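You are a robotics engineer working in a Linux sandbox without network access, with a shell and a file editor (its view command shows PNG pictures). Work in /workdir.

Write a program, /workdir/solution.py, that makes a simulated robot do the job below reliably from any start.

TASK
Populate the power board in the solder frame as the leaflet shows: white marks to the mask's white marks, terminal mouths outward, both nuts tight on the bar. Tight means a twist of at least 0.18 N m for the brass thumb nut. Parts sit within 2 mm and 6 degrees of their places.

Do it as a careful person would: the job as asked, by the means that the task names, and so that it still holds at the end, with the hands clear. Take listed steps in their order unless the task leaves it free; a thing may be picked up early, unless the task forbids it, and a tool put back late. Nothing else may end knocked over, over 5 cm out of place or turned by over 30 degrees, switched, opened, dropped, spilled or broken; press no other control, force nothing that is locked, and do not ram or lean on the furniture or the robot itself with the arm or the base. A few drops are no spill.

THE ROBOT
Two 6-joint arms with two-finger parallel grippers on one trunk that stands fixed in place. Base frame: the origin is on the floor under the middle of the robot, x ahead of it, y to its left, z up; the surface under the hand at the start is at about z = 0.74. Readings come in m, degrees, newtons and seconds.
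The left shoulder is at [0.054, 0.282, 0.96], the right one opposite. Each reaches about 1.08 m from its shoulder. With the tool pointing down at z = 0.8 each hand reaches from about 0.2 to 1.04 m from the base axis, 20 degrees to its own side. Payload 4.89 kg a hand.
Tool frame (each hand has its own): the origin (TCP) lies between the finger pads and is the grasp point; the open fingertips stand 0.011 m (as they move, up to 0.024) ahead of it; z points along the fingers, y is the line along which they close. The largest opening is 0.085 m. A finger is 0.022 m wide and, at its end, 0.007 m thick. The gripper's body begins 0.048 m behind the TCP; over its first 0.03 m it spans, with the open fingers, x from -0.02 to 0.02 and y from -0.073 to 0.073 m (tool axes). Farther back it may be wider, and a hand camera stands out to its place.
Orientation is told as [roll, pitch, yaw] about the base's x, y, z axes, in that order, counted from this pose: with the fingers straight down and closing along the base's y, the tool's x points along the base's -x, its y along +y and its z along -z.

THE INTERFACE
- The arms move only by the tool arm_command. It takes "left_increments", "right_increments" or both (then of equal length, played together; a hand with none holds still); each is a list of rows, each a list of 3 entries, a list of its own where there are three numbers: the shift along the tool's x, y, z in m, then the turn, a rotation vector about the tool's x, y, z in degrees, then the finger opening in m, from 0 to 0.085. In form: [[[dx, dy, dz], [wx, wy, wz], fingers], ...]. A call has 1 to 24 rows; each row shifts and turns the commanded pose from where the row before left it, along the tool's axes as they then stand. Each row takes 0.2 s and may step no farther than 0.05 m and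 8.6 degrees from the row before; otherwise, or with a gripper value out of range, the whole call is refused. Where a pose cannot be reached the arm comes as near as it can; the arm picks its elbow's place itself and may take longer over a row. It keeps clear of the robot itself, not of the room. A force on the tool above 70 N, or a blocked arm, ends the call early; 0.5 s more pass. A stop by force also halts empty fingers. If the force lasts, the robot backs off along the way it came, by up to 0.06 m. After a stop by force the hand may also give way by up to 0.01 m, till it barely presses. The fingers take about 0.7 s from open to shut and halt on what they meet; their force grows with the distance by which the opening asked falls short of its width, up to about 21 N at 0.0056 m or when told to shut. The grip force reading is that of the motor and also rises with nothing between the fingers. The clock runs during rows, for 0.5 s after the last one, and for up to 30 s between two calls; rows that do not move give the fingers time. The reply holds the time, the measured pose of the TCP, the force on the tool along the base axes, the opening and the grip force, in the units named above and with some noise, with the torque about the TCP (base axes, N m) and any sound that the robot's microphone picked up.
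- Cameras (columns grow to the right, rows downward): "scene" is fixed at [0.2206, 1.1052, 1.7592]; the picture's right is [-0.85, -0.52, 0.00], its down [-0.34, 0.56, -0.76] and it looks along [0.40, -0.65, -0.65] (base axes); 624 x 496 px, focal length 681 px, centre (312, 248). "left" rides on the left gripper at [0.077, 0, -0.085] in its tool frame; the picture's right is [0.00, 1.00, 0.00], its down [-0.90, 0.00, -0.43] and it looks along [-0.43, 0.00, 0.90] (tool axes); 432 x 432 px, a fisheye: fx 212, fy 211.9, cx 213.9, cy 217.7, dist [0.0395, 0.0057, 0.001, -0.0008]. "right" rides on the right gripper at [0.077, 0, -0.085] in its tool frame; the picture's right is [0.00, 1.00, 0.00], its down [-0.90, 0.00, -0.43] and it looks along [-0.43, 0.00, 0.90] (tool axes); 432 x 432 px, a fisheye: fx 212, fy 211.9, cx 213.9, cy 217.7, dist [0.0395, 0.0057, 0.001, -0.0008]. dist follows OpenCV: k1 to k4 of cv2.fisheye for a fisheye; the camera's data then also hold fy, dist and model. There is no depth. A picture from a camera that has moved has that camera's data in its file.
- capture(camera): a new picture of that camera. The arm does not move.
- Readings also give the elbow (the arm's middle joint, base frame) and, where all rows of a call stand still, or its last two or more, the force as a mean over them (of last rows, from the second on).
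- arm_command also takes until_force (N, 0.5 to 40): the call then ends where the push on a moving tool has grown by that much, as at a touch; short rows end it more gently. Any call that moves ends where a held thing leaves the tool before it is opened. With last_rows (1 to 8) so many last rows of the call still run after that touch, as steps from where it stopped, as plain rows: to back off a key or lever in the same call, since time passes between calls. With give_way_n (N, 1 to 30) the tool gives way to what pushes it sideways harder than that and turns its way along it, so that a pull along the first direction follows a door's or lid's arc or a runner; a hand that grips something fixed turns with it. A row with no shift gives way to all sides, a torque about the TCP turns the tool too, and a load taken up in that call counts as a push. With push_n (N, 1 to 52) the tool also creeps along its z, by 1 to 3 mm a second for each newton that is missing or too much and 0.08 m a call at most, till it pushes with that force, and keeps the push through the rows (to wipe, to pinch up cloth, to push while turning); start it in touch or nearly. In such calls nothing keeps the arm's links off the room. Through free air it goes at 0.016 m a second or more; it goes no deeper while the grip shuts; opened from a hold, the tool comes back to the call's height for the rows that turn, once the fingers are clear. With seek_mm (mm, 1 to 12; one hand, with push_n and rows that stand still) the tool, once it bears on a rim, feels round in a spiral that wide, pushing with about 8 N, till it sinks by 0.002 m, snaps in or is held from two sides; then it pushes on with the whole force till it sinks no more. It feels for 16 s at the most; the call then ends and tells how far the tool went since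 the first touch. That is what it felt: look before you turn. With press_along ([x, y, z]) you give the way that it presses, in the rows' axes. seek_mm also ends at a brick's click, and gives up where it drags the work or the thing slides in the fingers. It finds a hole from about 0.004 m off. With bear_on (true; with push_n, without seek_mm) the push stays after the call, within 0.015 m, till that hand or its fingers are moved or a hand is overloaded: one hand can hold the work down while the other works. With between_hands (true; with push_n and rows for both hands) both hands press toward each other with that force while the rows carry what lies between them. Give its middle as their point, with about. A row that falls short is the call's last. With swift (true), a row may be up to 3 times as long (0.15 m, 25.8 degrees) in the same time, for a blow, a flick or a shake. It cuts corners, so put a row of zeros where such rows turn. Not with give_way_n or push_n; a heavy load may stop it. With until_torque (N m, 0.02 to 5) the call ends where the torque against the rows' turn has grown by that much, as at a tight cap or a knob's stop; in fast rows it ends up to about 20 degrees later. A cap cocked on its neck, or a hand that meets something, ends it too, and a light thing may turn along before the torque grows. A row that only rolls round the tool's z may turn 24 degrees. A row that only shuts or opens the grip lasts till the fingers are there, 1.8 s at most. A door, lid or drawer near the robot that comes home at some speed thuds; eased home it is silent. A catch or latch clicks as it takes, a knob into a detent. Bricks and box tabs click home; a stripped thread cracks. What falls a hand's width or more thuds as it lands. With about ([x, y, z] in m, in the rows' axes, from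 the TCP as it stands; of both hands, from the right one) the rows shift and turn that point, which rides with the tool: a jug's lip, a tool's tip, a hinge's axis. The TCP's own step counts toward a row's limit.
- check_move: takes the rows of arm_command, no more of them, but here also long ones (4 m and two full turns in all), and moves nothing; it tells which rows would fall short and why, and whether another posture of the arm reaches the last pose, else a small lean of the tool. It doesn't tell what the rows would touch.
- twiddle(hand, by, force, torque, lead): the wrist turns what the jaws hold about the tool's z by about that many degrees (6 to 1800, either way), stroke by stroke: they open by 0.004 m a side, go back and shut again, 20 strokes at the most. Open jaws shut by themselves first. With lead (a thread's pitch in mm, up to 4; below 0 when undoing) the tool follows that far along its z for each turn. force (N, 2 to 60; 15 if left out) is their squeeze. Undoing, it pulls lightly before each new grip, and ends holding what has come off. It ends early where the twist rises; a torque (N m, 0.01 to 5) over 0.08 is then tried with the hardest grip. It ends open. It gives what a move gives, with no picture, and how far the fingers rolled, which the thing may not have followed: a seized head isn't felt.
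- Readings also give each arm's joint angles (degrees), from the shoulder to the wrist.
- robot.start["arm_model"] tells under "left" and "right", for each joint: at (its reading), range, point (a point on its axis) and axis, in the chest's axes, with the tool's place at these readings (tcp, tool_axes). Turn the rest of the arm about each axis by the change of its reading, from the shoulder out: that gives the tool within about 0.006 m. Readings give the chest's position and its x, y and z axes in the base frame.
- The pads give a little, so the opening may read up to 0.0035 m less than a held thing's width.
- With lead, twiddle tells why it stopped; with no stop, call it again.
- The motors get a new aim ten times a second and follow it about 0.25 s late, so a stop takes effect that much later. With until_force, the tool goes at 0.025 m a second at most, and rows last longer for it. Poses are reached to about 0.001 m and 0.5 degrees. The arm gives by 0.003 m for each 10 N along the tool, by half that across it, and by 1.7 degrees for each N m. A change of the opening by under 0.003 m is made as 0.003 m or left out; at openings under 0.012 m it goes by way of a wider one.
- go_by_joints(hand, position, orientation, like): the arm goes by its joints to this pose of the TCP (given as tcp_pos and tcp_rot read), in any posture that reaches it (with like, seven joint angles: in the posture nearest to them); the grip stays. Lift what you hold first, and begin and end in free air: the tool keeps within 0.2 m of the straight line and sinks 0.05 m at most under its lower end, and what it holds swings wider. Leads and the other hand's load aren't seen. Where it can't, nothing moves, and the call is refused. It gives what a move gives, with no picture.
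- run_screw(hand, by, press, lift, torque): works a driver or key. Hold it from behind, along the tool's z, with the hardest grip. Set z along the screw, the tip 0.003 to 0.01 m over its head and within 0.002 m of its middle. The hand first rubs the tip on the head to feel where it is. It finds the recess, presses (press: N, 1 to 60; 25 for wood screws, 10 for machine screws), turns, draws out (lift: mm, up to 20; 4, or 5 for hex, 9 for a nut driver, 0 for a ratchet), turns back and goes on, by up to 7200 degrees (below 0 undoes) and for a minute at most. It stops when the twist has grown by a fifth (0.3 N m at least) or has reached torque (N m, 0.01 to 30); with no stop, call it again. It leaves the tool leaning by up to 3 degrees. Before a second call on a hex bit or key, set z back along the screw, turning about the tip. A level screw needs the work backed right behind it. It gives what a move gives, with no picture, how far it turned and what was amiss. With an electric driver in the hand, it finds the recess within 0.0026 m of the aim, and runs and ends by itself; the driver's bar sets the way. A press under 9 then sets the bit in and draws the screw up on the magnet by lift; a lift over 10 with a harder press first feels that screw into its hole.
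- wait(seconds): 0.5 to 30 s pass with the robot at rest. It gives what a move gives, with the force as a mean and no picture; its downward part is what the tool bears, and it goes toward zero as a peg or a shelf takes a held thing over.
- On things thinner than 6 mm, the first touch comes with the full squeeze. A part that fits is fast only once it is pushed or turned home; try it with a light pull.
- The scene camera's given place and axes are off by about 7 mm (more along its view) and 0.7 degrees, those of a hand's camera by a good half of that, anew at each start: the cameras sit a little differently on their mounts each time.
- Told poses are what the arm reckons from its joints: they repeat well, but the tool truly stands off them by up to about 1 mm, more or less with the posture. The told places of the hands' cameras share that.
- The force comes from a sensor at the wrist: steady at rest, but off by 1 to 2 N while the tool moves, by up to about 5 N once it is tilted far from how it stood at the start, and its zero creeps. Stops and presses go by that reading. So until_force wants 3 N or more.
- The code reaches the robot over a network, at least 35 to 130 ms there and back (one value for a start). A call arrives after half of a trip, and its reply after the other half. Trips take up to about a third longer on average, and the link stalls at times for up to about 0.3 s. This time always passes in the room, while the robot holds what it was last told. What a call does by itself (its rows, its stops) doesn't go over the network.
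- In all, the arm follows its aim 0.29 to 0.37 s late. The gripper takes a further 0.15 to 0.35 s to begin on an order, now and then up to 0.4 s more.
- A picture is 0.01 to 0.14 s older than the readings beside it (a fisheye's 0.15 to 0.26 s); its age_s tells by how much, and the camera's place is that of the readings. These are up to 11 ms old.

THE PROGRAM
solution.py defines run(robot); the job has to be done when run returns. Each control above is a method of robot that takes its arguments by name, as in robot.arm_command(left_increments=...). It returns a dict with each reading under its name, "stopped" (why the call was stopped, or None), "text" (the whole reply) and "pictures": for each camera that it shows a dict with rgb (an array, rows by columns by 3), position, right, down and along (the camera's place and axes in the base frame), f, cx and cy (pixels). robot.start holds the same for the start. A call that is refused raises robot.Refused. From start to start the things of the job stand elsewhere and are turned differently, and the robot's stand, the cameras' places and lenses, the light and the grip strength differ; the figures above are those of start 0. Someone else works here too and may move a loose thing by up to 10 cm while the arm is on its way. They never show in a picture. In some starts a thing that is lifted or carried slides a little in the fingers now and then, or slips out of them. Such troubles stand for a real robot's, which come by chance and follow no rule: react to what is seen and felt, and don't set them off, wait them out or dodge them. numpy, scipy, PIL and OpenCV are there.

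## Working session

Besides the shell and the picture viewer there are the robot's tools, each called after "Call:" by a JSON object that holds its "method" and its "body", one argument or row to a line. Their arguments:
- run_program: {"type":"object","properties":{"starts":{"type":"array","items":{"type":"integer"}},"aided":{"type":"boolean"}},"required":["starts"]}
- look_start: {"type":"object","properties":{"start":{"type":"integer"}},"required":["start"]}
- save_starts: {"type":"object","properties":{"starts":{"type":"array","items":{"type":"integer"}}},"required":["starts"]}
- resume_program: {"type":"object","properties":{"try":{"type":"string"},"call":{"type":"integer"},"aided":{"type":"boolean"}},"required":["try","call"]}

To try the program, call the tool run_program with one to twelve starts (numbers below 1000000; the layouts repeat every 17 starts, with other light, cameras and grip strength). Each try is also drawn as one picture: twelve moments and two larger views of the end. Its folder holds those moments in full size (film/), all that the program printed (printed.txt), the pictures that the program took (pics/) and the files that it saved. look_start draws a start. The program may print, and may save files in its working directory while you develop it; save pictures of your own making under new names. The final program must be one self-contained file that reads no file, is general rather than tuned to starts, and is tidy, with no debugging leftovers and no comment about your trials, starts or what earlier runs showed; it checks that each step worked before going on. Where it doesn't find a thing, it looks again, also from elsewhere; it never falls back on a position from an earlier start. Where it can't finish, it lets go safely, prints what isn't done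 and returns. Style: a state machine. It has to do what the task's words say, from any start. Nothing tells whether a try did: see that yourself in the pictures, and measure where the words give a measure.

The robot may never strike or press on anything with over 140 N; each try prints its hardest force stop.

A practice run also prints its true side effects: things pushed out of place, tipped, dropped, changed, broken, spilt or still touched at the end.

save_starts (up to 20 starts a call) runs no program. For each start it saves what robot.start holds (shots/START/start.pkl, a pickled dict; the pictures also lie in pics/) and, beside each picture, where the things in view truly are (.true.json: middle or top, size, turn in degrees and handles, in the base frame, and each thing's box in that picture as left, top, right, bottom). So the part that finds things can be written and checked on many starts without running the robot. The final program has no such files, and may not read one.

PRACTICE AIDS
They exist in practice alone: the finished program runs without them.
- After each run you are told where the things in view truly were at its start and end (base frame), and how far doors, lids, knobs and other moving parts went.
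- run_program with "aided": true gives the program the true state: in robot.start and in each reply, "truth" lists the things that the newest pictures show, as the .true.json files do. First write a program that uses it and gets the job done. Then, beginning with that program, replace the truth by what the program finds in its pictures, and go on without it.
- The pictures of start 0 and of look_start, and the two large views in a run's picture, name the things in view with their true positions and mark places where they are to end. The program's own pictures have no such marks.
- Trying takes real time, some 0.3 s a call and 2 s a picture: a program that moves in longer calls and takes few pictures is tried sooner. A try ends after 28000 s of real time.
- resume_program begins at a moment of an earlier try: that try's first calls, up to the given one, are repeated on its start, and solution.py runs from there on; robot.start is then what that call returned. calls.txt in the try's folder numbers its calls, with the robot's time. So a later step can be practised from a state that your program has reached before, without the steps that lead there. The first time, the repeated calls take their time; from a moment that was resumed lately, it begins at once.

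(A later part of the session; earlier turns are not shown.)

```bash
        """With no way to go on with this grip, find a spot and a way to lie at which the thing can be left."""
        arm, thing, kind = self.arm, self.thing, self.thing.kind
        held, best = Grips([inv(arm.grip)], [arm.width], [1.0]), []
        lies = [rest @ half for rest in kind.rests for half in (HALF_TURNS if kind in PARTS else HALF_TURNS[:1])]
        for lie in [rest @ turn(Z, yaw) for rest in lies for yaw in range(0, 180, 15 if kind.round else 180)]:
            tool = lie @ inv(arm.grip)
            sunk = put(lie, kind.corners)[:, 2].min() - put(tool, np.vstack(gripper_pieces(arm.width)))[:, 2].min()
            best.append((-tool[2, 2] - 60 * max(sunk + MM, 0), lie))
        lie = max(best, key=lambda item: item[0])[1]
        poses, values = resting_spots(self.world, kind, shift(self.station) @ lie, [thing])
        values = values + best_reach(arm.side, poses, held, np.zeros(1))
        spots = poses[np.argsort(-values)[:60]]
        if not len(spots) or values.max() < NO_WAY / 2:
            raise Setback("there is no free spot")
        room = [Relief(self.world, T[:3, 3], thing).room(raised(T, 0.004)[None] @ held.tools,
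                                                       gripper_points(arm.width, 0.007))[0] for T in spots[::6]]
        self.goal = spots[::6][np.argmax(np.minimum(room, 0.004))]
        return "put_aside"

    # ---- the nuts

    def strokes(self, arm, nut):
        """The longest run of tool poses in which this arm can turn the nut clockwise, 10 degrees apart."""
        relief, best = Relief(self.world, nut.at, nut), []
        for tilt in (0, 10, -10, 20, -20, 30, -30):
            grip = axes(Y, -Z) @ turn(Y, tilt) @ shift(0, 0, 3.5 * MM - tip_reach(0.025))
            tools = np.array([flat(*nut.at, -yaw) @ grip for yaw in range(0, 720, 10)])
            usable = reaches(arm.side, tools) & reaches(arm.side, raised(tools, 0.02))
            usable &= relief.room(raised(tools, -THREAD), gripper_points(0.025, 0.008)) > 0
            roll, run = posture(arm.side, tools)["roll"], []
            for k in range(len(tools)):
                run = run[-30:] + [tools[k]] if usable[k] and (not run or abs(roll[k] - roll[k - 1]) < 90) else []
                best = run if len(run) > len(best) + 2 * (tilt != 0) else best
        return best[:(len(best) - 1) // 3 * 3 + 1]

    def tighten(self):
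        """Run the nut down stroke by stroke, and go on until it holds against the twist."""
        arm, nut = self.arm, self.thing
        arm.let_go(8 * MM)
        arm.rise()
        self.world.confirm(nut, arm.look())
        run, arm = max(((self.strokes(arm, nut), arm) for arm in (arm, arm.partner)), key=lambda item: len(item[0]))
        if len(run) < 4:
            return "finish"
        self.use(arm).opening = 0.034
        arm.travel(raised(run[0], 0.02))
        arm.feel(run[0])
        upright = abs(run[0][2, 2]) > 0.999
        turned, tight = 0.0, False
        while turned < 360 * 10 and not tight:
            sunk = min(turned / 360 * PITCH, THREAD)
            stroke = [raised(T, -min(sunk + k / 36 * PITCH, THREAD)) for k, T in enumerate(run)]
            arm.fingers(0.0)
            if arm.gap < 0.02:
                arm.fingers(0.034)
                arm.rise()
                return "look_again"
            tight = arm.spin(stroke, upright, until_torque=0.12)
            turned += 10 * (len(run) - 1)
            arm.fingers(0.034)
            here = int(np.argmin([angle_between(T, arm.T) + 0.0 * k for k, T in enumerate(stroke)]))
            arm.spin([raised(T, stroke[-1][2, 3] - T[2, 3]) for T in stroke[here::-1]], upright)
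        print("turned", turned, tight)
        for _ in range(4):
            arm.fingers(0.0)
            stroke = [raised(T, -THREAD) for T in run[:10]]
            tight = arm.follow([between(a, b, s) for a, b in zip(stroke, stroke[1:]) for s in (0.33, 0.67, 1)], until_torque=TIGHT)
            print("tight?", tight, arm.torque)
            arm.fingers(0.034)
            arm.follow([stroke[0]])
            if tight:
                break
        arm.fingers(0.0)
        arm.follow([between(a, b, s) for a, b in zip(stroke[:5], stroke[1:]) for s in (0.33, 0.67, 1)])
        print("slip", arm.torque)
        arm.fingers(0.034)
        arm.rise()
        nut.seat, nut.doubt = raised(self.goal, -THREAD), SEATED
        self.todo.pop(0)
        return "choose"

    # ---- when something goes wrong, and the end

    def find_dropped(self):
        """Look below the hand for what has slipped out of it."""
        world, arm, thing = self.world, self.arm, self.thing
        for each in self.arms.values():
            each.held = None
        self.part_hands()
        arm.rise()
        world.things.remove(thing)
        below = np.r_[thing.at[:2], TABLE]
        views = self.pictures(below, 0.22, 3)
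        if thing.kind in LARGE:
            world.find_large(thing.kind, views)
        else:
            world.find_parts(views, below, 0.2)
        return "choose"

    def part_hands(self):
        left, right = self.arms.values()
        if apart(left.T, right.T) < 0.2:
            for arm in (left, right):
                if not arm.held:
                    arm.fingers(min(arm.gap + 0.008, WIDEST))
                    arm.back_off(0.08)

    def recover(self):
        """After a move that ended early: get clear, and take up the step again."""
        self.step.tries += 1
        self.part_hands()
        self.arm.rise()
        if self.arm.held:
            return "carry" if self.step.tries < MOST_TRIES else "set_down"
        return "choose" if self.world.things else "calibrate"

    def finish(self):
        if self.arm and self.arm.held and self.setbacks <= 40:
            self.todo[0].tries, self.aside = MOST_TRIES, True
            return "set_down"
        for arm in self.arms.values():
            arm.park()
        for step in self.todo:
            print(f"Not done: step {step.stage}, the {step.kind.name}.")
        return "done"


def run(robot):
    Job(robot).run()
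E
python - <<'E'
s=open('/workdir/src/g_arm.py').read()
s=s.replace('''    def fingers(self''','''    def spin(self, poses, upright, **options):
        """Go through poses that lie 10 degrees apart round the upright; a pure roll may take them two at a time."""
        if upright:
            return self.send(poses[:1] + poses[len(poses) % 2 + 1::2], **options)
        return self.follow(poses, **options)

    def fingers(self''')
open('/workdir/src/g_arm.py','w').write(s)
s=open('/workdir/src/f_world.py').read()
s=s.replace('''    def find_large(self''','''    def fit_loose(self, thing, views):
        """Fit a large thing that may have come to lie on something; False if it is not there."""
        share = self.fit_large(thing, views, True)
        T, free_share = refine(thing.kind, thing.T, self.uncovered(views, thing), 0.006, 0.08, (12, 8, 5, 3, 2, 1.5))
        if free_share > max(share + 0.08, 0.5):
            thing.T, share = T, free_share
        thing.T, thing.doubt = orient(thing.kind, thing.T, views, 0.2)[0], FINE
        return share >= 0.5

    def confirm(self, thing, view):
        """Is the thing still where it was seen? Its place is set right by this one view."""
        views = self.uncovered([view], thing) if thing.kind in LARGE else self.unhidden([view], thing.at, thing)
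        T, share = refine(thing.kind, thing.T, views, (MM, MM, 0.3 * MM), (0.005, 0.005, 0.02))
        if share < 0.5 or outline_gap(thing.kind, T, thing.T) > 3 * MM:
            return False
        thing.T = T
        return thing.kind in LARGE or likeness(thing.kind, T, views)[0] > 0.1

    def sits(self, thing, seat, views):
        """Do the views show the thing at this pose in the frame, and the right way round?"""
        kind = thing.kind
        thing.T = self.frame.T @ seat
        if not self.fit_frame(views) and kind is not MASK:
            return False
        goal = thing.T = self.frame.T @ seat
        if kind in LARGE:
            T, share = refine(kind, goal, self.uncovered(views, thing), 1.5 * MM, (0.03, 0.02, 0.01), (6, 4, 3, 2, 1.5))
        else:
            sunk = put(goal, np.vstack(kind.solids))
            sunk[:, 2] = np.minimum(sunk[:, 2], TABLE + (MASK_TOP - 1) * MM)
            views = [view.without([sunk], 0) for view in self.unhidden(views, thing.at, thing)]
            T, share = refine(kind, goal, views, (0.3 * MM, 0.3 * MM, 3 * MM), 0.025, (6, 4, 3, 2, 1.5))
            T = orient(kind, T, views, 0.3)[0]
            T = refine(kind, T, views, 0.3 * MM, (0.01, 0.01, 0.06), (2, 1.5), True)[0] if kind.prints else T
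        thing.T = T if share > 0.45 else goal
        turned = min(angle_between(T @ turn(Z, yaw), goal) for yaw in kind.alike)
        self.debug = (share, turned, (T - goal)[:3, 3])
        return share > 0.45 and apart(T, goal) < 1.8 * MM and turned < (5.0 if kind in PARTS else 0.9)

    def find_large(self''')
s=s.replace('''class Relief:''','''    def renew(self, views, centre, close):
        """Bring the loose parts near a point up to date from close-ups of it."""
        for thing in self.loose_parts():
            if np.linalg.norm((thing.at - centre)[:2]) < close and not (thing.doubt == FINE and self.fit_part(thing, views)):
                self.things.remove(thing)
        self.find_parts(views, centre, close + 0.07, close + 0.01)


class Relief:''').replace("else []\n\n\n    def renew","else []\n\n    def renew")
open('/workdir/src/f_world.py','w').write(s)
E
cat > dev/harness.py <<'E'
# dev harness: records replies, logs states, snapshots the job. MODE in /workdir/dev/cfg.py
import io, os, builtins, traceback, zlib
exec(open('/workdir/dev/base.py').read())
CFG={}; exec(open('/workdir/dev/cfg.py').read(),CFG)
KINDS={k.name:k for k in list(PARTS)+list(LARGE)}
CLS=dict(Job=Job,Arm=Arm,World=World,Thing=Thing,Step=Step,Grips=Grips,View=View)
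def _mk(n): return CLS[n].__new__(CLS[n])
class Pk(pickle.Pickler):
    def persistent_id(s,o):
        if isinstance(o,Kind): return ('kind',o.name)
        if isinstance(o,Rec): return ('robot',)
        if isinstance(o,type) and o.__name__ in CLS: return ('cls',o.__name__)
        if o is _mk: return ('mk',)
    def reducer_override(s,o):
        if type(o).__name__ in CLS and not isinstance(o,type): return _mk,(type(o).__name__,),o.__dict__
        return NotImplemented
def dumps(o): b=io.BytesIO(); Pk(b).dump(o); return zlib.compress(b.getvalue(),1)
def loads(b,robot):
    u=pickle.Unpickler(io.BytesIO(zlib.decompress(b))); u.persistent_load=lambda p: KINDS[p[1]] if p[0]=='kind' else robot if p[0]=='robot' else _mk if p[0]=='mk' else CLS[p[1]]
    return u.load()
class Stop(BaseException): pass
class Refused_(Exception): pass
class Rec:
    def __init__(s,robot,n=0,replay=None):
        s.r,s.n,s.replay=robot,n,replay; s.clock=0; s.truth={}
        s.start=robot.start if robot else replay[0][2]; s.Refused=robot.Refused if robot else Refused_
        s.f=open('calls.pkl','wb') if robot else None
        if robot: s.keep('start',{},s.start)
    def keep(s,name,kw,r):
        r=dict(r); r['pictures']={k:dict(p,rgb=cv2.imencode('.png',np.ascontiguousarray(p['rgb']))[1]) for k,p in (r.get('pictures') or {}).items() if name=='capture'}
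        pickle.dump((s.n,name,kw,r),s.f); s.f.flush()
    def call(s,name,kw):
        if s.replay:
            if s.n+1 not in s.replay or s.replay[s.n+1][0]!=name: raise Stop('diverged at %d'%(s.n+1))
            s.n+=1; r=dict(s.replay[s.n][2]); r['pictures']={k:dict(p,rgb=cv2.imdecode(p['rgb'],1)) for k,p in r['pictures'].items()}
        else:
            r=getattr(s.r,name)(**kw); s.n+=1; s.keep(name,kw,r)
        s.clock=r['clock']; s.last=r
        for t in r.get('truth') or []: s.truth[t['name'],tuple(np.round(t['centre'],2))]=t
        side=[k[:-11] for k in kw if k.endswith('_increments')]
        snd=[l for l in r['text'].split('\n') if 'sound' in l.lower() or 'hear' in l.lower() or 'microph' in l.lower()]
        if side and (r['stopped'] or snd): log('    #%d %s %s F%s %s %s'%(s.n,side[0],{k:v for k,v in kw.items() if 'incr' not in k and k!='press_along'},r[side[0]+'_contact_force'],(r['stopped'] or '')[:170].replace('stopped in ',''),snd or ''))
        return r
    def __getattr__(s,name):
        if name.startswith('__'): raise AttributeError(name)
        return lambda **kw: s.call(name,kw)
LOG=[None]; _print=builtins.print
def log(*a): _print(*a,file=LOG[0],flush=True)
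print=log
def mm(v): return (np.array(v)*1000).round(1)
def six(T): return np.r_[T[:3,3]*1000,np.degrees(cv2.Rodrigues(T[:3,:3])[0].ravel())].round(1)
def tilt(T): return round(float(np.degrees(np.arccos(np.clip(abs(T[2,2]),0,1)))))
def show(t): return '%s@%s z%s x%s m%.2f s%.1f'%(t.kind.name,mm(t.at).round(),t.T[:3,2].round(2),t.T[:3,0].round(2),t.merit,t.sureness)
CROPS=[]
def hook(cls,name,after):
    f=getattr(cls,name)
    def g(self,*a,**k):
        pre=copy.copy(getattr(a[0],'T',None)) if a and isinstance(a[0],Thing) else copy.copy(getattr(self,'grip',None))
        r=f(self,*a,**k); after(self,a,r,pre); return r
    setattr(cls,name,g)
def crop(views,T,kind,text,tools=None):
    if CFG.get('CROPS'):
        for i,v in enumerate(views):
            P=T if tools is None else tools[i]
            CROPS.append(zoom(v,P[:3,3],.065 if kind in PARTS else .3,CFG.get('SIZE',200),[(P,kind.edges+kind.prints)],put(P,[[-.008,0,kind.top]]),True,text))
def h_grip(a,args,r,pre):
    d=a.grip@inv(pre); log('    fit_grip',a.side,len(args[0]),'share %.2f'%r[0],'move',mm(a.grip[:3,3]-pre[:3,3]),six(d)[3:],'off',mm(r[1]),'gap',mm(a.gap))
    crop(args[0],None,a.held.kind,'grip #%d %.2f'%(a.robot.n,r[0]),[v.tool@a.grip if v.arm is a else shift(r[1])@a.held.T for v in args[0]])
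hook(Arm,'fit_grip',h_grip)
hook(Arm,'feel',lambda a,args,r,pre: log('    feel short %.1f'%(r*1000)))
hook(Arm,'shut',lambda a,args,r,pre: log('    shut',r,'gap',mm(a.gap),'width',mm(args[1]),'F',a.force))
hook(World,'confirm',lambda w,a,r,pre:(log('    confirm',r,mm(a[0].at-pre[:3,3])),crop([a[1]],a[0].T,a[0].kind,'confirm %s'%r)))
hook(World,'sits',lambda w,a,r,pre:(log('    sits',r,len(a[2]),*[np.round(x,2) if np.isscalar(x) else mm(x) for x in w.__dict__.pop('debug',())]),crop(a[2],a[0].T,a[0].kind,'sits %s'%r)))
hook(World,'fit_large',lambda w,a,r,pre: log('    fit_large',a[0].kind.name,len(a[1]),'%.2f'%r,mm(a[0].at-pre[:3,3]),'yaw %.2f'%wrap(yaw_of(a[0].T)-yaw_of(pre))))
hook(World,'identify',lambda w,a,r,pre:(log('    identify',a[0],mm(a[1][:2]),r and show(r)),r and a[3]==FINE and crop(views_of(a[1],a[2]),r.T,r.kind,'id %.2f s%.1f'%(r.merit,r.sureness))))
hook(Job,'seat',lambda j,a,r,pre: log('    seat',r,'off',mm((j.arm.T-a[0])[:3,3]),'F',j.arm.force,'tilt',tilt(j.arm.T)))
hook(Job,'plan',lambda j,a,r,pre: r=='pick' and log('    plan',j.arm.side,'tilt',tilt(j.thing.T@j.grip.tools[0]),'w',mm(j.grip.widths),'merit',j.grip.merits.round(2),'spot',None if j.spot is None else mm(j.spot[:3,3])))
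hook(Job,'calibrate',lambda j,a,r,pre: log('    mounts',*[(six(x.mount),x.cast) for x in j.arms.values()],'leaflet',mm(j.world.leaflet[:3,3]),'station',j.station,*['\n      '+show(t) for t in j.world.things if t.kind in LARGE]))
STATES='calibrate survey find_frame choose look plan pick look_again carry inspect hand_over put_in check put_aside set_down tighten find_dropped recover finish'.split()+CFG.get('MORE',[])
SNAP=[None]; COUNT={}
def wrap_state(name):
    f=getattr(Job,name)
    def g(j):
        rob=j.arms['left'].robot; COUNT[name]=COUNT.get(name,0)+1
        if SNAP[0]: pickle.dump((rob.n,name,dumps(j)),SNAP[0]); SNAP[0].flush()
        if CFG.get('STOP') and CFG['STOP'](j,name,rob): raise Stop('stop rule')
        log('#%d t%.0f %s %s%s'%(rob.n,rob.clock,name.upper(),j.thing.kind.name if j.thing and name!='choose' else j.todo and j.step.kind.name,' (aside)'*j.aside))
        return f(j)
    setattr(Job,name,g)
for _n in STATES: wrap_state(_n)
def stream(p):
    f=open(p,'rb')
    while True:
        try: yield pickle.load(f)
        except EOFError: return
def snapshot(rundir,n,robot,state=None):
    return loads([b for k,s,b in stream(f'/workdir/runs/{rundir}/snaps.pkl') if k==n and state in(None,s)][0],robot)
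def drive(j):
    try: j.run()
    except Stop as e: log('STOP',e)
    except Exception: log(traceback.format_exc()); _print(traceback.format_exc()[-700:])
def run(robot):
    LOG[0]=open('log.txt','w'); SNAP[0]=open('snaps.pkl','wb'); t0=time.time(); c0=time.process_time()
    if robot.start['clock']>0.5:
        d,n,*s=CFG['RESUME']; rec=Rec(robot,n); j=snapshot(d,n,rec,*s)
        if CFG.get('TWEAK'): CFG['TWEAK'](j,globals())
    else: rec=Rec(robot); j=Job(rec)
    drive(j)
    if CROPS: pickle.dump([cv2.imencode('.png',c)[1] for c in CROPS],open('crops.pkl','wb'))
    _print('left',[s.kind.name for s in j.todo],'setbacks',j.setbacks,{k:v for k,v in COUNT.items() if k in('survey','find_frame','look_again','inspect','hand_over','put_aside','find_dropped')},'real %.0f cpu %.0f'%(time.time()-t0,time.process_time()-c0))
def replay(rundir,n=0,state=None):
    calls={k:(name,kw,r) for k,name,kw,r in stream(f'/workdir/runs/{rundir}/calls.pkl')}; calls[0]=calls[min(calls)]
    rec=Rec(None,n,calls); return snapshot(rundir,n,rec,state)
E
cat > dev/cfg.py <<'E'
CROPS=True
STOP=lambda j,name,rob: len(j.todo)<=14 or j.setbacks>2 or rob.clock>500
E
echo "exec(open('/workdir/dev/harness.py').read())" > solution.py
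cat > dev/crops.py <<'E'
import sys; exec(open('/workdir/dev/base.py').read())
C=[cv2.imdecode(c,1) for c in pickle.load(open(f'/workdir/runs/{sys.argv[1]}/crops.pkl','rb'))]; print(len(C))
if len(sys.argv)>2: C=C[int(sys.argv[2]):int(sys.argv[3])]
save('/workdir/v/a.png',tile(C[:48],8))
E
python -c "exec(open('solution.py').read())"
```

```text
(no output)
```

Call:
{"method": "run_program", "body": {
  "starts": [0]
}}

```text
start 0: the program ran to its end; ended at 5 s after 3 calls; force stops 0; side effects: none; picture: runs/014_start0/film.png
truly, at the start (base frame, m): solder frame middle [0.895, 0.1, 0.769], turned -90.0 degrees; blue transformer middle [0.774, 0.28, 0.756], turned 3.0 degrees; large black capacitor middle [1.028, 0.22, 0.753], turned -20.0 degrees; large black capacitor middle [0.854, -0.14, 0.755], turned 88.0 degrees; upright copper choke middle [0.686, -0.014, 0.757], turned 98.0 degrees; red film capacitor middle [0.688, -0.09, 0.746], turned 99.0 degrees; red film capacitor middle [0.689, 0.496, 0.746], turned -1.0 degrees; purple capacitor middle [1.006, 0.13, 0.749], turned -106.0 degrees; purple capacitor middle [0.713, 0.142, 0.749], turned 148.0 degrees; black relay middle [0.78, 0.521, 0.753], turned 84.0 degrees; black relay middle [0.673, -0.204, 0.753], turned -149.0 degrees; grey terminal block middle [0.693, 0.169, 0.747], turned 85.0 degrees; grey terminal block middle [0.716, -0.344, 0.747], turned 84.0 degrees; bare power board middle [0.962, 0.515, 0.757], turned -155.0 degrees; brown placement mask middle [0.94, -0.222, 0.757], turned -91.0 degrees; blue hold-down bar middle [0.752, 0.111, 0.747], turned -91.0 degrees
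truly, at the end (base frame, m): solder frame middle [0.895, 0.1, 0.769], turned -90.0 degrees; blue transformer middle [0.774, 0.28, 0.756], turned 3.0 degrees; large black capacitor middle [1.028, 0.22, 0.753], turned -20.0 degrees; large black capacitor middle [0.854, -0.14, 0.755], turned 88.0 degrees; upright copper choke middle [0.686, -0.014, 0.757], turned 98.0 degrees; red film capacitor middle [0.688, -0.09, 0.746], turned 99.0 degrees; red film capacitor middle [0.689, 0.496, 0.746], turned -1.0 degrees; purple capacitor middle [1.006, 0.13, 0.749], turned -106.0 degrees; purple capacitor middle [0.713, 0.142, 0.749], turned 148.0 degrees; black relay middle [0.78, 0.521, 0.753], turned 84.0 degrees; black relay middle [0.673, -0.204, 0.753], turned -149.0 degrees; grey terminal block middle [0.693, 0.169, 0.747], turned 85.0 degrees; grey terminal block middle [0.716, -0.344, 0.747], turned 84.0 degrees; bare power board middle [0.962, 0.515, 0.757], turned -155.0 degrees; brown placement mask middle [0.94, -0.222, 0.757], turned -91.0 degrees; blue hold-down bar middle [0.752, 0.111, 0.747], turned -91.0 degrees
Traceback (most recent call last):
  File "<string>", line 99, in drive
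  File "/workdir/src/i_job.py", line 51, in run
    self.state = getattr(self, self.state)()
                 ~~~~~~~~~~~~~~~~~~~~~~~~~^^
  File "<string>", line 88, in g
  File "<string>", line 59, in g
  File "/workdir/src/i_job.py", line 98, in calibrate
    views = self.overview(0.03 * (self.surveys - 1))
  File "/workdir/src/i_job.py", line 90, in overview
    views.append(arm.look())
                 ~~~~~~~~^^
  File "/workdir/src/g_arm.py", line 180, in look
    reply = self.robot.capture(camera=self.side)
  File "<string>", line 46, in <lambda>
  File "<string>", line 38, in call
KeyError: 'clock'

left ['board', 'mask', 'choke', 'large capacitor', 'large capacitor', 'film capacitor', 'film capacitor', 'transformer', 'purple capacitor', 'purple capacitor', 'terminal', 'terminal', 'relay', 'relay', 'bar', 'nut', 'nut'] setbacks 0 {} real 4 cpu 0
```

```bash
cd /workdir; ls; wc -l src/*.py dev/*.py; cat dev/harness.py; cat dev/cfg.py; cat dev/base.py
```

```text
dev
pics
runs
shots
solution.py
src
start0
v
    83 src/a_geometry.py
    78 src/b_robot_model.py
   246 src/c_fitting.py
   200 src/d_kinds.py
   190 src/e_finding.py
   273 src/f_world.py
   227 src/g_arm.py
   306 src/h_grips.py
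   524 src/i_job.py
    56 dev/ba.py
    32 dev/base.py
    30 dev/cal1.py
     2 dev/cfg.py
     4 dev/crops.py
    43 dev/eng.py
    36 dev/exp1.py
    28 dev/exp2.py
    21 dev/exp3.py
    25 dev/exp4.py
    11 dev/exp5.py
    20 dev/exp6.py
    29 dev/exp7.py
   113 dev/harness.py
   108 dev/lib0.py
    36 dev/meas1.py
    18 dev/meas2.py
    34 dev/meas3.py
    48 dev/meas4.py
     7 dev/show.py
    21 dev/t1.py
    24 dev/t2.py
    21 dev/t3.py
    22 dev/t4.py
     8 dev/t5.py
    18 dev/t6.py
    29 dev/t7.py
    41 dev/vz.py
    23 dev/x.py
  3035 total
# dev harness: records replies, logs states, snapshots the job. MODE in /workdir/dev/cfg.py
import io, os, builtins, traceback, zlib
exec(open('/workdir/dev/base.py').read())
CFG={}; exec(open('/workdir/dev/cfg.py').read(),CFG)
KINDS={k.name:k for k in list(PARTS)+list(LARGE)}
CLS=dict(Job=Job,Arm=Arm,World=World,Thing=Thing,Step=Step,Grips=Grips,View=View)
def _mk(n): return CLS[n].__new__(CLS[n])
class Pk(pickle.Pickler):
    def persistent_id(s,o):
        if isinstance(o,Kind): return ('kind',o.name)
        if isinstance(o,Rec): return ('robot',)
        if isinstance(o,type) and o.__name__ in CLS: return ('cls',o.__name__)
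        if o is _mk: return ('mk',)
    def reducer_override(s,o):
        if type(o).__name__ in CLS and not isinstance(o,type): return _mk,(type(o).__name__,),o.__dict__
        return NotImplemented
def dumps(o): b=io.BytesIO(); Pk(b).dump(o); return zlib.compress(b.getvalue(),1)
def loads(b,robot):
    u=pickle.Unpickler(io.BytesIO(zlib.decompress(b))); u.persistent_load=lambda p: KINDS[p[1]] if p[0]=='kind' else robot if p[0]=='robot' else _mk if p[0]=='mk' else CLS[p[1]]
    return u.load()
class Stop(BaseException): pass
class Refused_(Exception): pass
class Rec:
    def __init__(s,robot,n=0,replay=None):
        s.r,s.n,s.replay=robot,n,replay; s.clock=0; s.truth={}
        s.start=robot.start if robot else replay[0][2]; s.Refused=robot.Refused if robot else Refused_
        s.f=open('calls.pkl','wb') if robot else None
        if robot: s.keep('start',{},s.start)
    def keep(s,name,kw,r):
        r=dict(r); r['pictures']={k:dict(p,rgb=cv2.imencode('.png',np.ascontiguousarray(p['rgb']))[1]) for k,p in (r.get('pictures') or {}).items() if name=='capture'}
        pickle.dump((s.n,name,kw,r),s.f); s.f.flush()
    def call(s,name,kw):
        if s.replay:
            if s.n+1 not in s.replay or s.replay[s.n+1][0]!=name: raise Stop('diverged at %d'%(s.n+1))
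            s.n+=1; r=dict(s.replay[s.n][2]); r['pictures']={k:dict(p,rgb=cv2.imdecode(p['rgb'],1)) for k,p in r['pictures'].items()}
        else:
            r=getattr(s.r,name)(**kw); s.n+=1; s.keep(name,kw,r)
        s.clock=r['clock']; s.last=r
        for t in r.get('truth') or []: s.truth[t['name'],tuple(np.round(t['centre'],2))]=t
        side=[k[:-11] for k in kw if k.endswith('_increments')]
        snd=[l for l in r['text'].split('\n') if 'sound' in l.lower() or 'hear' in l.lower() or 'microph' in l.lower()]
        if side and (r['stopped'] or snd): log('    #%d %s %s F%s %s %s'%(s.n,side[0],{k:v for k,v in kw.items() if 'incr' not in k and k!='press_along'},r[side[0]+'_contact_force'],(r['stopped'] or '')[:170].replace('stopped in ',''),snd or ''))
        return r
    def __getattr__(s,name):
        if name.startswith('__'): raise AttributeError(name)
        return lambda **kw: s.call(name,kw)
LOG=[None]; _print=builtins.print
def log(*a): _print(*a,file=LOG[0],flush=True)
print=log
def mm(v): return (np.array(v)*1000).round(1)
def six(T): return np.r_[T[:3,3]*1000,np.degrees(cv2.Rodrigues(T[:3,:3])[0].ravel())].round(1)
def tilt(T): return round(float(np.degrees(np.arccos(np.clip(abs(T[2,2]),0,1)))))
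def show(t): return '%s@%s z%s x%s m%.2f s%.1f'%(t.kind.name,mm(t.at).round(),t.T[:3,2].round(2),t.T[:3,0].round(2),t.merit,t.sureness)
CROPS=[]
def hook(cls,name,after):
    f=getattr(cls,name)
    def g(self,*a,**k):
        pre=copy.copy(getattr(a[0],'T',None)) if a and isinstance(a[0],Thing) else copy.copy(getattr(self,'grip',None))
        r=f(self,*a,**k); after(self,a,r,pre); return r
    setattr(cls,name,g)
def crop(views,T,kind,text,tools=None):
    if CFG.get('CROPS'):
        for i,v in enumerate(views):
            P=T if tools is None else tools[i]
            CROPS.append(zoom(v,P[:3,3],.065 if kind in PARTS else .3,CFG.get('SIZE',200),[(P,kind.edges+kind.prints)],put(P,[[-.008,0,kind.top]]),True,text))
def h_grip(a,args,r,pre):
    d=a.grip@inv(pre); log('    fit_grip',a.side,len(args[0]),'share %.2f'%r[0],'move',mm(a.grip[:3,3]-pre[:3,3]),six(d)[3:],'off',mm(r[1]),'gap',mm(a.gap))
    crop(args[0],None,a.held.kind,'grip #%d %.2f'%(a.robot.n,r[0]),[v.tool@a.grip if v.arm is a else shift(r[1])@a.held.T for v in args[0]])
hook(Arm,'fit_grip',h_grip)
hook(Arm,'feel',lambda a,args,r,pre: log('    feel short %.1f'%(r*1000)))
hook(Arm,'shut',lambda a,args,r,pre: log('    shut',r,'gap',mm(a.gap),'width',mm(args[1]),'F',a.force))
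hook(World,'confirm',lambda w,a,r,pre:(log('    confirm',r,mm(a[0].at-pre[:3,3])),crop([a[1]],a[0].T,a[0].kind,'confirm %s'%r)))
hook(World,'sits',lambda w,a,r,pre:(log('    sits',r,len(a[2]),*[np.round(x,2) if np.isscalar(x) else mm(x) for x in w.__dict__.pop('debug',())]),crop(a[2],a[0].T,a[0].kind,'sits %s'%r)))
hook(World,'fit_large',lambda w,a,r,pre: log('    fit_large',a[0].kind.name,len(a[1]),'%.2f'%r,mm(a[0].at-pre[:3,3]),'yaw %.2f'%wrap(yaw_of(a[0].T)-yaw_of(pre))))
hook(World,'identify',lambda w,a,r,pre:(log('    identify',a[0],mm(a[1][:2]),r and show(r)),r and a[3]==FINE and crop(views_of(a[1],a[2]),r.T,r.kind,'id %.2f s%.1f'%(r.merit,r.sureness))))
hook(Job,'seat',lambda j,a,r,pre: log('    seat',r,'off',mm((j.arm.T-a[0])[:3,3]),'F',j.arm.force,'tilt',tilt(j.arm.T)))
hook(Job,'plan',lambda j,a,r,pre: r=='pick' and log('    plan',j.arm.side,'tilt',tilt(j.thing.T@j.grip.tools[0]),'w',mm(j.grip.widths),'merit',j.grip.merits.round(2),'spot',None if j.spot is None else mm(j.spot[:3,3])))
hook(Job,'calibrate',lambda j,a,r,pre: log('    mounts',*[(six(x.mount),x.cast) for x in j.arms.values()],'leaflet',mm(j.world.leaflet[:3,3]),'station',j.station,*['\n      '+show(t) for t in j.world.things if t.kind in LARGE]))
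STATES='calibrate survey find_frame choose look plan pick look_again carry inspect hand_over put_in check put_aside set_down tighten find_dropped recover finish'.split()+CFG.get('MORE',[])
SNAP=[None]; COUNT={}
def wrap_state(name):
    f=getattr(Job,name)
    def g(j):
        rob=j.arms['left'].robot; COUNT[name]=COUNT.get(name,0)+1
        if SNAP[0]: pickle.dump((rob.n,name,dumps(j)),SNAP[0]); SNAP[0].flush()
        if CFG.get('STOP') and CFG['STOP'](j,name,rob): raise Stop('stop rule')
        log('#%d t%.0f %s %s%s'%(rob.n,rob.clock,name.upper(),j.thing.kind.name if j.thing and name!='choose' else j.todo and j.step.kind.name,' (aside)'*j.aside))
        return f(j)
    setattr(Job,name,g)
for _n in STATES: wrap_state(_n)
def stream(p):
    f=open(p,'rb')
    while True:
        try: yield pickle.load(f)
        except EOFError: return
def snapshot(rundir,n,robot,state=None):
    return loads([b for k,s,b in stream(f'/workdir/runs/{rundir}/snaps.pkl') if k==n and state in(None,s)][0],robot)
def drive(j):
    try: j.run()
    except Stop as e: log('STOP',e)
    except Exception: log(traceback.format_exc()); _print(traceback.format_exc()[-700:])
def run(robot):
    LOG[0]=open('log.txt','w'); SNAP[0]=open('snaps.pkl','wb'); t0=time.time(); c0=time.process_time()
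    if robot.start['clock']>0.5:
        d,n,*s=CFG['RESUME']; rec=Rec(robot,n); j=snapshot(d,n,rec,*s)
        if CFG.get('TWEAK'): CFG['TWEAK'](j,globals())
    else: rec=Rec(robot); j=Job(rec)
    drive(j)
    if CROPS: pickle.dump([cv2.imencode('.png',c)[1] for c in CROPS],open('crops.pkl','wb'))
    _print('left',[s.kind.name for s in j.todo],'setbacks',j.setbacks,{k:v for k,v in COUNT.items() if k in('survey','find_frame','look_again','inspect','hand_over','put_aside','find_dropped')},'real %.0f cpu %.0f'%(time.time()-t0,time.process_time()-c0))
def replay(rundir,n=0,state=None):
    calls={k:(name,kw,r) for k,name,kw,r in stream(f'/workdir/runs/{rundir}/calls.pkl')}; calls[0]=calls[min(calls)]
    rec=Rec(None,n,calls); return snapshot(rundir,n,rec,state)
CROPS=True
STOP=lambda j,name,rob: len(j.todo)<=14 or j.setbacks>2 or rob.clock>500
import glob, pickle, sys, json, time
for _f in sorted(glob.glob('/workdir/src/[a-y]_*.py')): exec(compile(open(_f).read(), _f, 'exec'))
np.set_printoptions(precision=3,suppress=True,linewidth=170)
def save(p, im): cv2.imwrite(p, np.ascontiguousarray(np.clip(im,0,255).astype(np.uint8)[:, :, ::-1]))
def tile(ims, n):
    ims=[np.clip(i,0,255).astype(np.uint8) for i in ims]
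    h=max(i.shape[0] for i in ims); w=max(i.shape[1] for i in ims)
    ims=[np.pad(i,((0,h-i.shape[0]),(0,w-i.shape[1]),(0,0))) for i in ims]
    while len(ims)%n: ims.append(np.zeros_like(ims[0]))
    return np.vstack([np.hstack(ims[i:i+n]) for i in range(0,len(ims),n)])
def ortho(v,T,w,h,res):
    u,vv=np.meshgrid((np.arange(w)-(w-1)/2)*res,-(np.arange(h)-(h-1)/2)*res)
    return v.read(v.rgb,v.project(put(T,np.stack([u,vv,0*u],-1))),cv2.INTER_CUBIC)
def zoom(v,at,size=0.06,n=300,things=(),marks=(),free=False,text=None):
    """virtual pinhole crop; things = [(T,pieces)]"""
    at=np.array(at,float); a=unit(at-v.eye); up=Z if abs(a[2])<0.97 else X
    ex=unit(np.cross(a,up)); ey=np.cross(a,ex); res=size/n
    u,w=np.meshgrid((np.arange(n)-(n-1)/2)*res,(np.arange(n)-(n-1)/2)*res)
    uv=v.project(at+u[...,None]*ex+w[...,None]*ey); im=v.read(v.rgb,uv,cv2.INTER_CUBIC)
    if free: im[~v.clear(uv)]=im[~v.clear(uv)]*0.7+[0,0,70]
    im=np.clip(im,0,255).astype(np.uint8).copy(); D=np.linalg.norm(at-v.eye)
    def px(P): q=P-v.eye; return np.c_[q@ex,q@ey]/(q@a)[:,None]*D/res+(n-1)/2
    for T,pcs in things:
        for p in pcs:
            for q in px(put(T,p.edges(put(inv(T),v.eye))[0])): cv2.circle(im,(int(q[0]*8),int(q[1]*8)),5,(0,255,0),-1,cv2.LINE_AA,3)
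    if len(marks):
        for q in px(np.array(marks)): cv2.circle(im,(int(q[0]*8),int(q[1]*8)),16,(255,0,255),1,cv2.LINE_AA,3)
    if text: cv2.putText(im,text,(3,12),0,0.4,(255,255,0),1,cv2.LINE_AA)
    return im
def own(c,he,gap=0.085,margin=2):
    v=View(c,he); tool=v.told@inv(pose(LENS_AXES,LENS))
    return v.without([put(tool,p) for p in gripper_pieces(gap)[:11]],margin)
```

```bash
cd /workdir; cat src/a_geometry.py src/g_arm.py
```

```text
import copy
from functools import lru_cache

import cv2
import numpy as np
from scipy.spatial import ConvexHull
from scipy.spatial.transform import Rotation

# ---------------------------------------------------------------- poses (4 x 4 matrices, metres)

MM = 0.001
X, Y, Z = np.eye(3)


def pose(rot=np.eye(3), at=(0, 0, 0)):
    T = np.eye(4)
    T[:3, :3], T[:3, 3] = rot, at
    return T


def shift(*at):
    return pose(at=np.ravel(at))


def turn(axis, degrees):
    return pose(Rotation.from_rotvec(np.radians(degrees) * np.asarray(axis, float)).as_matrix())


def flat(x, y, z, yaw):
    return shift(x, y, z) @ turn(Z, yaw)


def twist(v):
    """The pose given by a shift and a rotation vector."""
    return pose(cv2.Rodrigues(np.asarray(v[3:6], float))[0], v[:3])


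def axes(y, z, at=(0, 0, 0)):
    return pose(np.array([np.cross(y, z), y, z], float).T, at)


def inv(T):
    return pose(T[:3, :3].T, -T[:3, :3].T @ T[:3, 3])


def put(T, points):
    return np.asarray(points, float) @ T[:3, :3].T + T[:3, 3]


def between(A, B, share):
    spin = cv2.Rodrigues(A[:3, :3].T @ B[:3, :3])[0].ravel()
    return pose(A[:3, :3] @ cv2.Rodrigues(spin * share)[0], A[:3, 3] + share * (B[:3, 3] - A[:3, 3]))


def raised(T, height):
    return shift(0, 0, height) @ T


def yaw_of(T):
    return np.degrees(np.arctan2(T[1, 0], T[0, 0]))


def angle_between(A, B):
    return np.degrees(np.arccos(np.clip((np.sum(A[:3, :3] * B[:3, :3]) - 1) / 2, -1, 1)))


def apart(A, B):
    return float(np.linalg.norm(A[:3, 3] - B[:3, 3]))


def unit(v):
    return v / np.maximum(np.linalg.norm(v, axis=-1, keepdims=True), 1e-12)


def wrap(degrees):
    return (degrees + 180) % 360 - 180


def around(degrees):
    """Level unit vectors at these angles."""
    a = np.radians(degrees)
    return np.stack([np.cos(a), np.sin(a), 0 * a], -1)


# ---------------------------------------------------------------- moving an arm

SAFE, LOW = TABLE + 0.072, TABLE + 0.064
ROW_STEP, ROW_TURN, ROWS = 0.046, 8.2, 24


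def heading_of(side, T):
    across = posture(side, T)["across"] * [1, 1 if side == "left" else -1, 1]
    return np.degrees(np.arctan2(-across[0], across[1]))


def wrist_rotation(side, heading, nod, swing, roll):
    """The tool's rotation for these joint values (the inverse of posture)."""
    across = around(heading + 90.0)
    nod, swing, roll = np.radians([nod, swing, roll])
    link = around(float(heading)) * np.cos(nod) + Z * np.sin(nod)
    z = np.cross(across, link) * np.cos(swing) + across * np.sin(swing)
    x = -link * np.cos(roll) + np.cross(z, link) * np.sin(roll)
    mirror = np.array([1, 1 if side == "left" else -1, 1])
    return axes(np.cross(z * mirror, x * mirror), z * mirror)[:3, :3]


def gaze(target, yaw, tilt, distance):
    """The tool pose from which its camera has the target just clear of the fingers."""
    camera = (turn(Z, yaw) @ turn(Y, -tilt))[:3, :3] @ HAND_DOWN @ LENS_AXES
    return pose(camera, target - distance * camera @ [0, -0.12, 0.993]) @ inv(pose(LENS_AXES, LENS))


def within_reach(side, T, spare=0.004):
    """The pose (or stack of poses), drawn in toward the shoulder as far as the arm needs."""
    T = T.copy()
    hip = HIP * [1, 1 if side == "left" else -1, 1]
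    for _ in range(3):
        q = posture(side, T)
        T[..., :3, 3] -= unit((q["centre"] - hip) * [1, 1, 0]) * np.maximum(spare - q["spare"], 0)[..., None]
    return T


def squared(kind, T):
    """A thing's pose in the tool's frame as the shutting pads leave it: flat between them and in their middle."""
    y = T[1, :3]
    closing, solid = max(kind.faces, key=lambda face: abs(face[0] @ y))
    closing = unit(y * [1, 1, 0]) if kind.round else closing * np.sign(closing @ y)
    middle = (solid.max(0) + solid.min(0)) / 2
    rot = cv2.Rodrigues(np.cross(T[:3, :3] @ closing, Y))[0] @ T[:3, :3]
    return pose(rot, put(T, middle) * [1, 0, 1] - rot @ middle)


class Setback(Exception):
    """A move went otherwise than planned."""


class Dropped(Setback):
    """The held thing has left the fingers."""


class Arm:
    """One arm with its gripper and camera. held is the thing in its fingers and grip that thing's pose in the tool."""

    def __init__(self, robot, side, world):
        self.robot, self.side, self.world = robot, side, world
        self.rest = tool_pose([0.55, 0.48 if side == "left" else -0.48, 1.0], [0, 0, 0])
        self.opening, self.held, self.grip, self.width = WIDEST, None, None, 0.0
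        self.mount, self.cast, self.blur, self.lenses = np.eye(4), None, 8, []
        self.partner = None
        self.note(robot.start)
        self.aim = self.T

    def note(self, reply):
        key = self.side + "_"
        self.T = tool_pose(reply[key + "tcp_pos"], reply[key + "tcp_rot"])
        self.force = np.array(reply[key + "contact_force"])
        self.torque = np.array(reply[key + "wrist_torque"])
        self.gap = reply[key + "finger_gap"]
        if self.held:
            self.held.T = self.T @ self.grip

    def send(self, poses, still=0, **options):
        """Go through these poses; returns why the robot ended the move early, if it did."""
        rows, last, stopped = [], self.aim, None
        for T in poses:
            step = inv(last) @ T
            rows.append([step[:3, 3].tolist(), np.degrees(cv2.Rodrigues(step[:3, :3])[0].ravel()).tolist(),
                         self.opening])
            last = T
        rows += [[[0.0] * 3, [0.0] * 3, self.opening]] * still
        while rows and not stopped:
            reply = self.robot.arm_command(**{self.side + "_increments": rows[:ROWS]}, **options)
            rows, stopped = rows[ROWS:], reply["stopped"]
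            self.note(reply)
        self.aim = self.T if stopped or apart(last, self.T) > 2 * MM else between(last, self.T, 0.7)
        if self.held and self.gap < self.width - 5 * MM:
            raise Dropped(f"the {self.held.kind.name} slipped out")
        return stopped

    def follow(self, corners, step=ROW_STEP, **options):
        poses, last = [], self.aim
        for T in corners:
            n = int(max(apart(last, T) / step, angle_between(last, T) / ROW_TURN)) + 1
            poses += [between(last, T, (k + 1) / n) for k in range(n)]
            last = T
        return self.send(poses, **options)

    def feel(self, goal, force=4.0):
        """Go straight to the goal, ever more slowly, until a touch; returns how far short of it the tool stopped."""
        start, length = self.aim, max(apart(self.aim, goal), MM)
        left = np.r_[np.arange(0, 0.012, 0.002), np.arange(0.012, 0.2, 0.005)]
        shares = 1 - left[left < length][::-1] / length
        if angle_between(start, goal) * shares[0] > ROW_TURN or angle_between(start, goal) > ROW_TURN * length / 0.005:
            raise Setback("the tool is turned too far from its aim")
        self.send([between(start, goal, share) for share in shares], still=1, until_force=force)
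        return float((goal[:3, 3] - self.T[:3, 3]) @ unit(goal[:3, 3] - start[:3, 3]))

    def spin(self, poses, upright, **options):
        """Go through poses that lie 10 degrees apart round the upright; a pure roll may take them two at a time."""
        if upright:
            return self.send(poses[:1] + poses[len(poses) % 2 + 1::2], **options)
        return self.follow(poses, **options)

    def fingers(self, opening):
        self.opening = float(np.clip(opening, 0, WIDEST))
        self.send([], still=2)

    def shut(self, thing, width):
        """Shut the fingers on a thing; False if they do not meet its width."""
        self.fingers(0.0)
        if not width - 4 * MM < self.gap < width + 1.5 * MM:
            return False
        self.held, self.grip, self.width = thing, squared(thing.kind, inv(self.T) @ thing.T), width
        return True

    def let_go(self, play=4 * MM):
        self.held = None
        self.fingers(self.width + play)

    def corners(self):
        load = [put(self.grip, self.held.kind.corners)] if self.held else []
        return np.vstack(gripper_pieces(self.gap) + gripper_pieces(self.gap if load else self.opening) + load)

    def lifted(self, T, floor=SAFE):
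        """The pose, raised until the gripper and its load are above the floor."""
        return within_reach(self.side, raised(T, max(floor - put(T, self.corners())[:, 2].min(), 0)))

    def travel(self, goal, floor=SAFE, still=2):
        """Up, across above the floor within the wrist's range and clear of the leaflet, and down to the goal."""
        start, end, corners = self.lifted(self.aim, floor), self.lifted(goal, floor), self.corners()
        joints = [np.array([heading_of(self.side, T)] + [posture(self.side, T)[k] for k in ("nod", "swing", "roll")])
                  for T in (start, end)]
        swing = joints[1] - joints[0]
        n = int(max(apart(start, end) / (0.85 * ROW_STEP), 1.1 * angle_between(start, end) / ROW_TURN,
                    1.1 * np.linalg.norm([*swing[1:3], swing[3] + swing[0]]) / ROW_TURN)) + 1
        way = [start] * (apart(start, self.aim) > MM)
        for share in np.arange(1, n) / n:
            T = self.lifted(pose(wrist_rotation(self.side, *(joints[0] + share * swing)),
                                 between(start, end, share)[:3, 3]), floor)
            while self.world.leaflet_room(put(T, corners)).min() < 0.008:
                T = shift(-0.004 * self.world.leaflet[:3, 1]) @ T
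            way.append(T)
        stopped = self.follow(way + [end] * (apart(end, goal) > MM) + [goal], still=still)
        if apart(self.T, goal) > 3 * MM or angle_between(self.T, goal) > 2:
            stopped = stopped or self.follow([goal], still=2)
        if apart(self.T, goal) > 4 * MM or angle_between(self.T, goal) > 3:
            raise Setback(stopped or "the arm fell short")

    def back_off(self, distance):
        """Draw the tool back along its own axis."""
        self.follow([within_reach(self.side, self.aim @ shift(0, 0, -distance))], step=0.025, still=2)

    def rise(self, floor=SAFE):
        self.follow([within_reach(self.side, raised(self.aim, 0.025)), self.lifted(raised(self.aim, 0.025), floor)],
                    step=0.02, still=2)

    def park(self):
        if apart(self.T, self.rest) > 0.02:
            self.travel(self.rest, still=0)

    def look(self):
        """A colour-balanced picture with both grippers marked as blocked."""
        reply = self.robot.capture(camera=self.side)
        self.note(reply)
        view = View(reply["pictures"][self.side], self.mount)
        self.lenses.append(inv(self.T) @ view.told)
        lens = np.mean(self.lenses, 0)
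        view.tool = view.told @ inv(pose(Rotation.from_matrix(lens[:3, :3]).as_matrix(), lens[:3, 3]))
        view.arm, other = self, self.partner
        fingers = gripper_pieces(max(self.gap, self.width - MM) if self.held else self.gap)[:11]
        view = view.without([put(view.tool, piece) for piece in fingers], self.blur)
        if apart(other.T, self.T) < 0.3:
            view = view.without([put(other.T, piece) for piece in gripper_pieces(other.gap)], self.blur + 1)
        if self.cast is None:
            spots = view.project(block(np.arange(0.68, 0.95, 0.01), np.arange(-0.4, 0.6, 0.01), [TABLE]))
            colours = view.read(view.rgb, spots)[view.clear(spots)] + 1
            self.cast = view.table_tint(np.median(np.log(colours[:, ::2] / colours[:, 1:2]), 0), (0.05, 0.04, 0.03))[0]
        view.balance(self.cast)
        return view

    def fit_grip(self, views, wide=False):
        """Refit how the held thing sits in the fingers; returns the share of its edges that agree, and the
        offset at which the other arm's camera sees it."""
        kind, own = self.held.kind, [view.arm is self for view in views]
        spread = np.r_[1.5 * MM, 0.4 * MM, 1.5 * MM, 0.012, 0.07, 0.012, 0.06 if kind.round else 1e-4, [0.8 * MM] * 3]
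        pivot = shift(0, 0, tip_reach(self.width) - 0.006)

        def fit(grip, reaches_px, pieces):
            def place(x, k):
                tool = views[k].tool if own[k] else shift(x[7:]) @ self.T
                return tool @ moved(x)

            def moved(x):
                return pivot @ twist(x) @ inv(pivot) @ grip @ turn(Z, np.degrees(x[6]))

            x, share = fit_outline(views, pieces, place, spread, reaches_px)
            return share, moved(x), x[7:]

        starts = [(0, 0, 0)] + wide * [(x, z, a) for x in (-4, 0, 4) for z in (-4, 0, 4, 8) for a in (-24, -12, 0, 12, 24)]
        fits = [fit(pivot @ shift(x * MM, 0, z * MM) @ turn(Y, a) @ inv(pivot) @ self.grip, (4, 3, 2, 1.5), kind.edges)
                for x, z, a in starts]
        share, grip, offset = max(fits, key=lambda item: item[0] - 8 * outline_gap(kind, item[1], self.grip))
        if share > 0.45 and kind in PARTS and kind.cues:
            grip = inv(self.T) @ orient(kind, self.T @ grip, views, 0.35)[0]
            if kind.prints:
                _, grip, offset = fit(grip, (2.5, 1.5), kind.edges + kind.prints)
        if share > 0.45:
            self.grip = grip
            self.held.T = self.T @ grip
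        return share, offset
```

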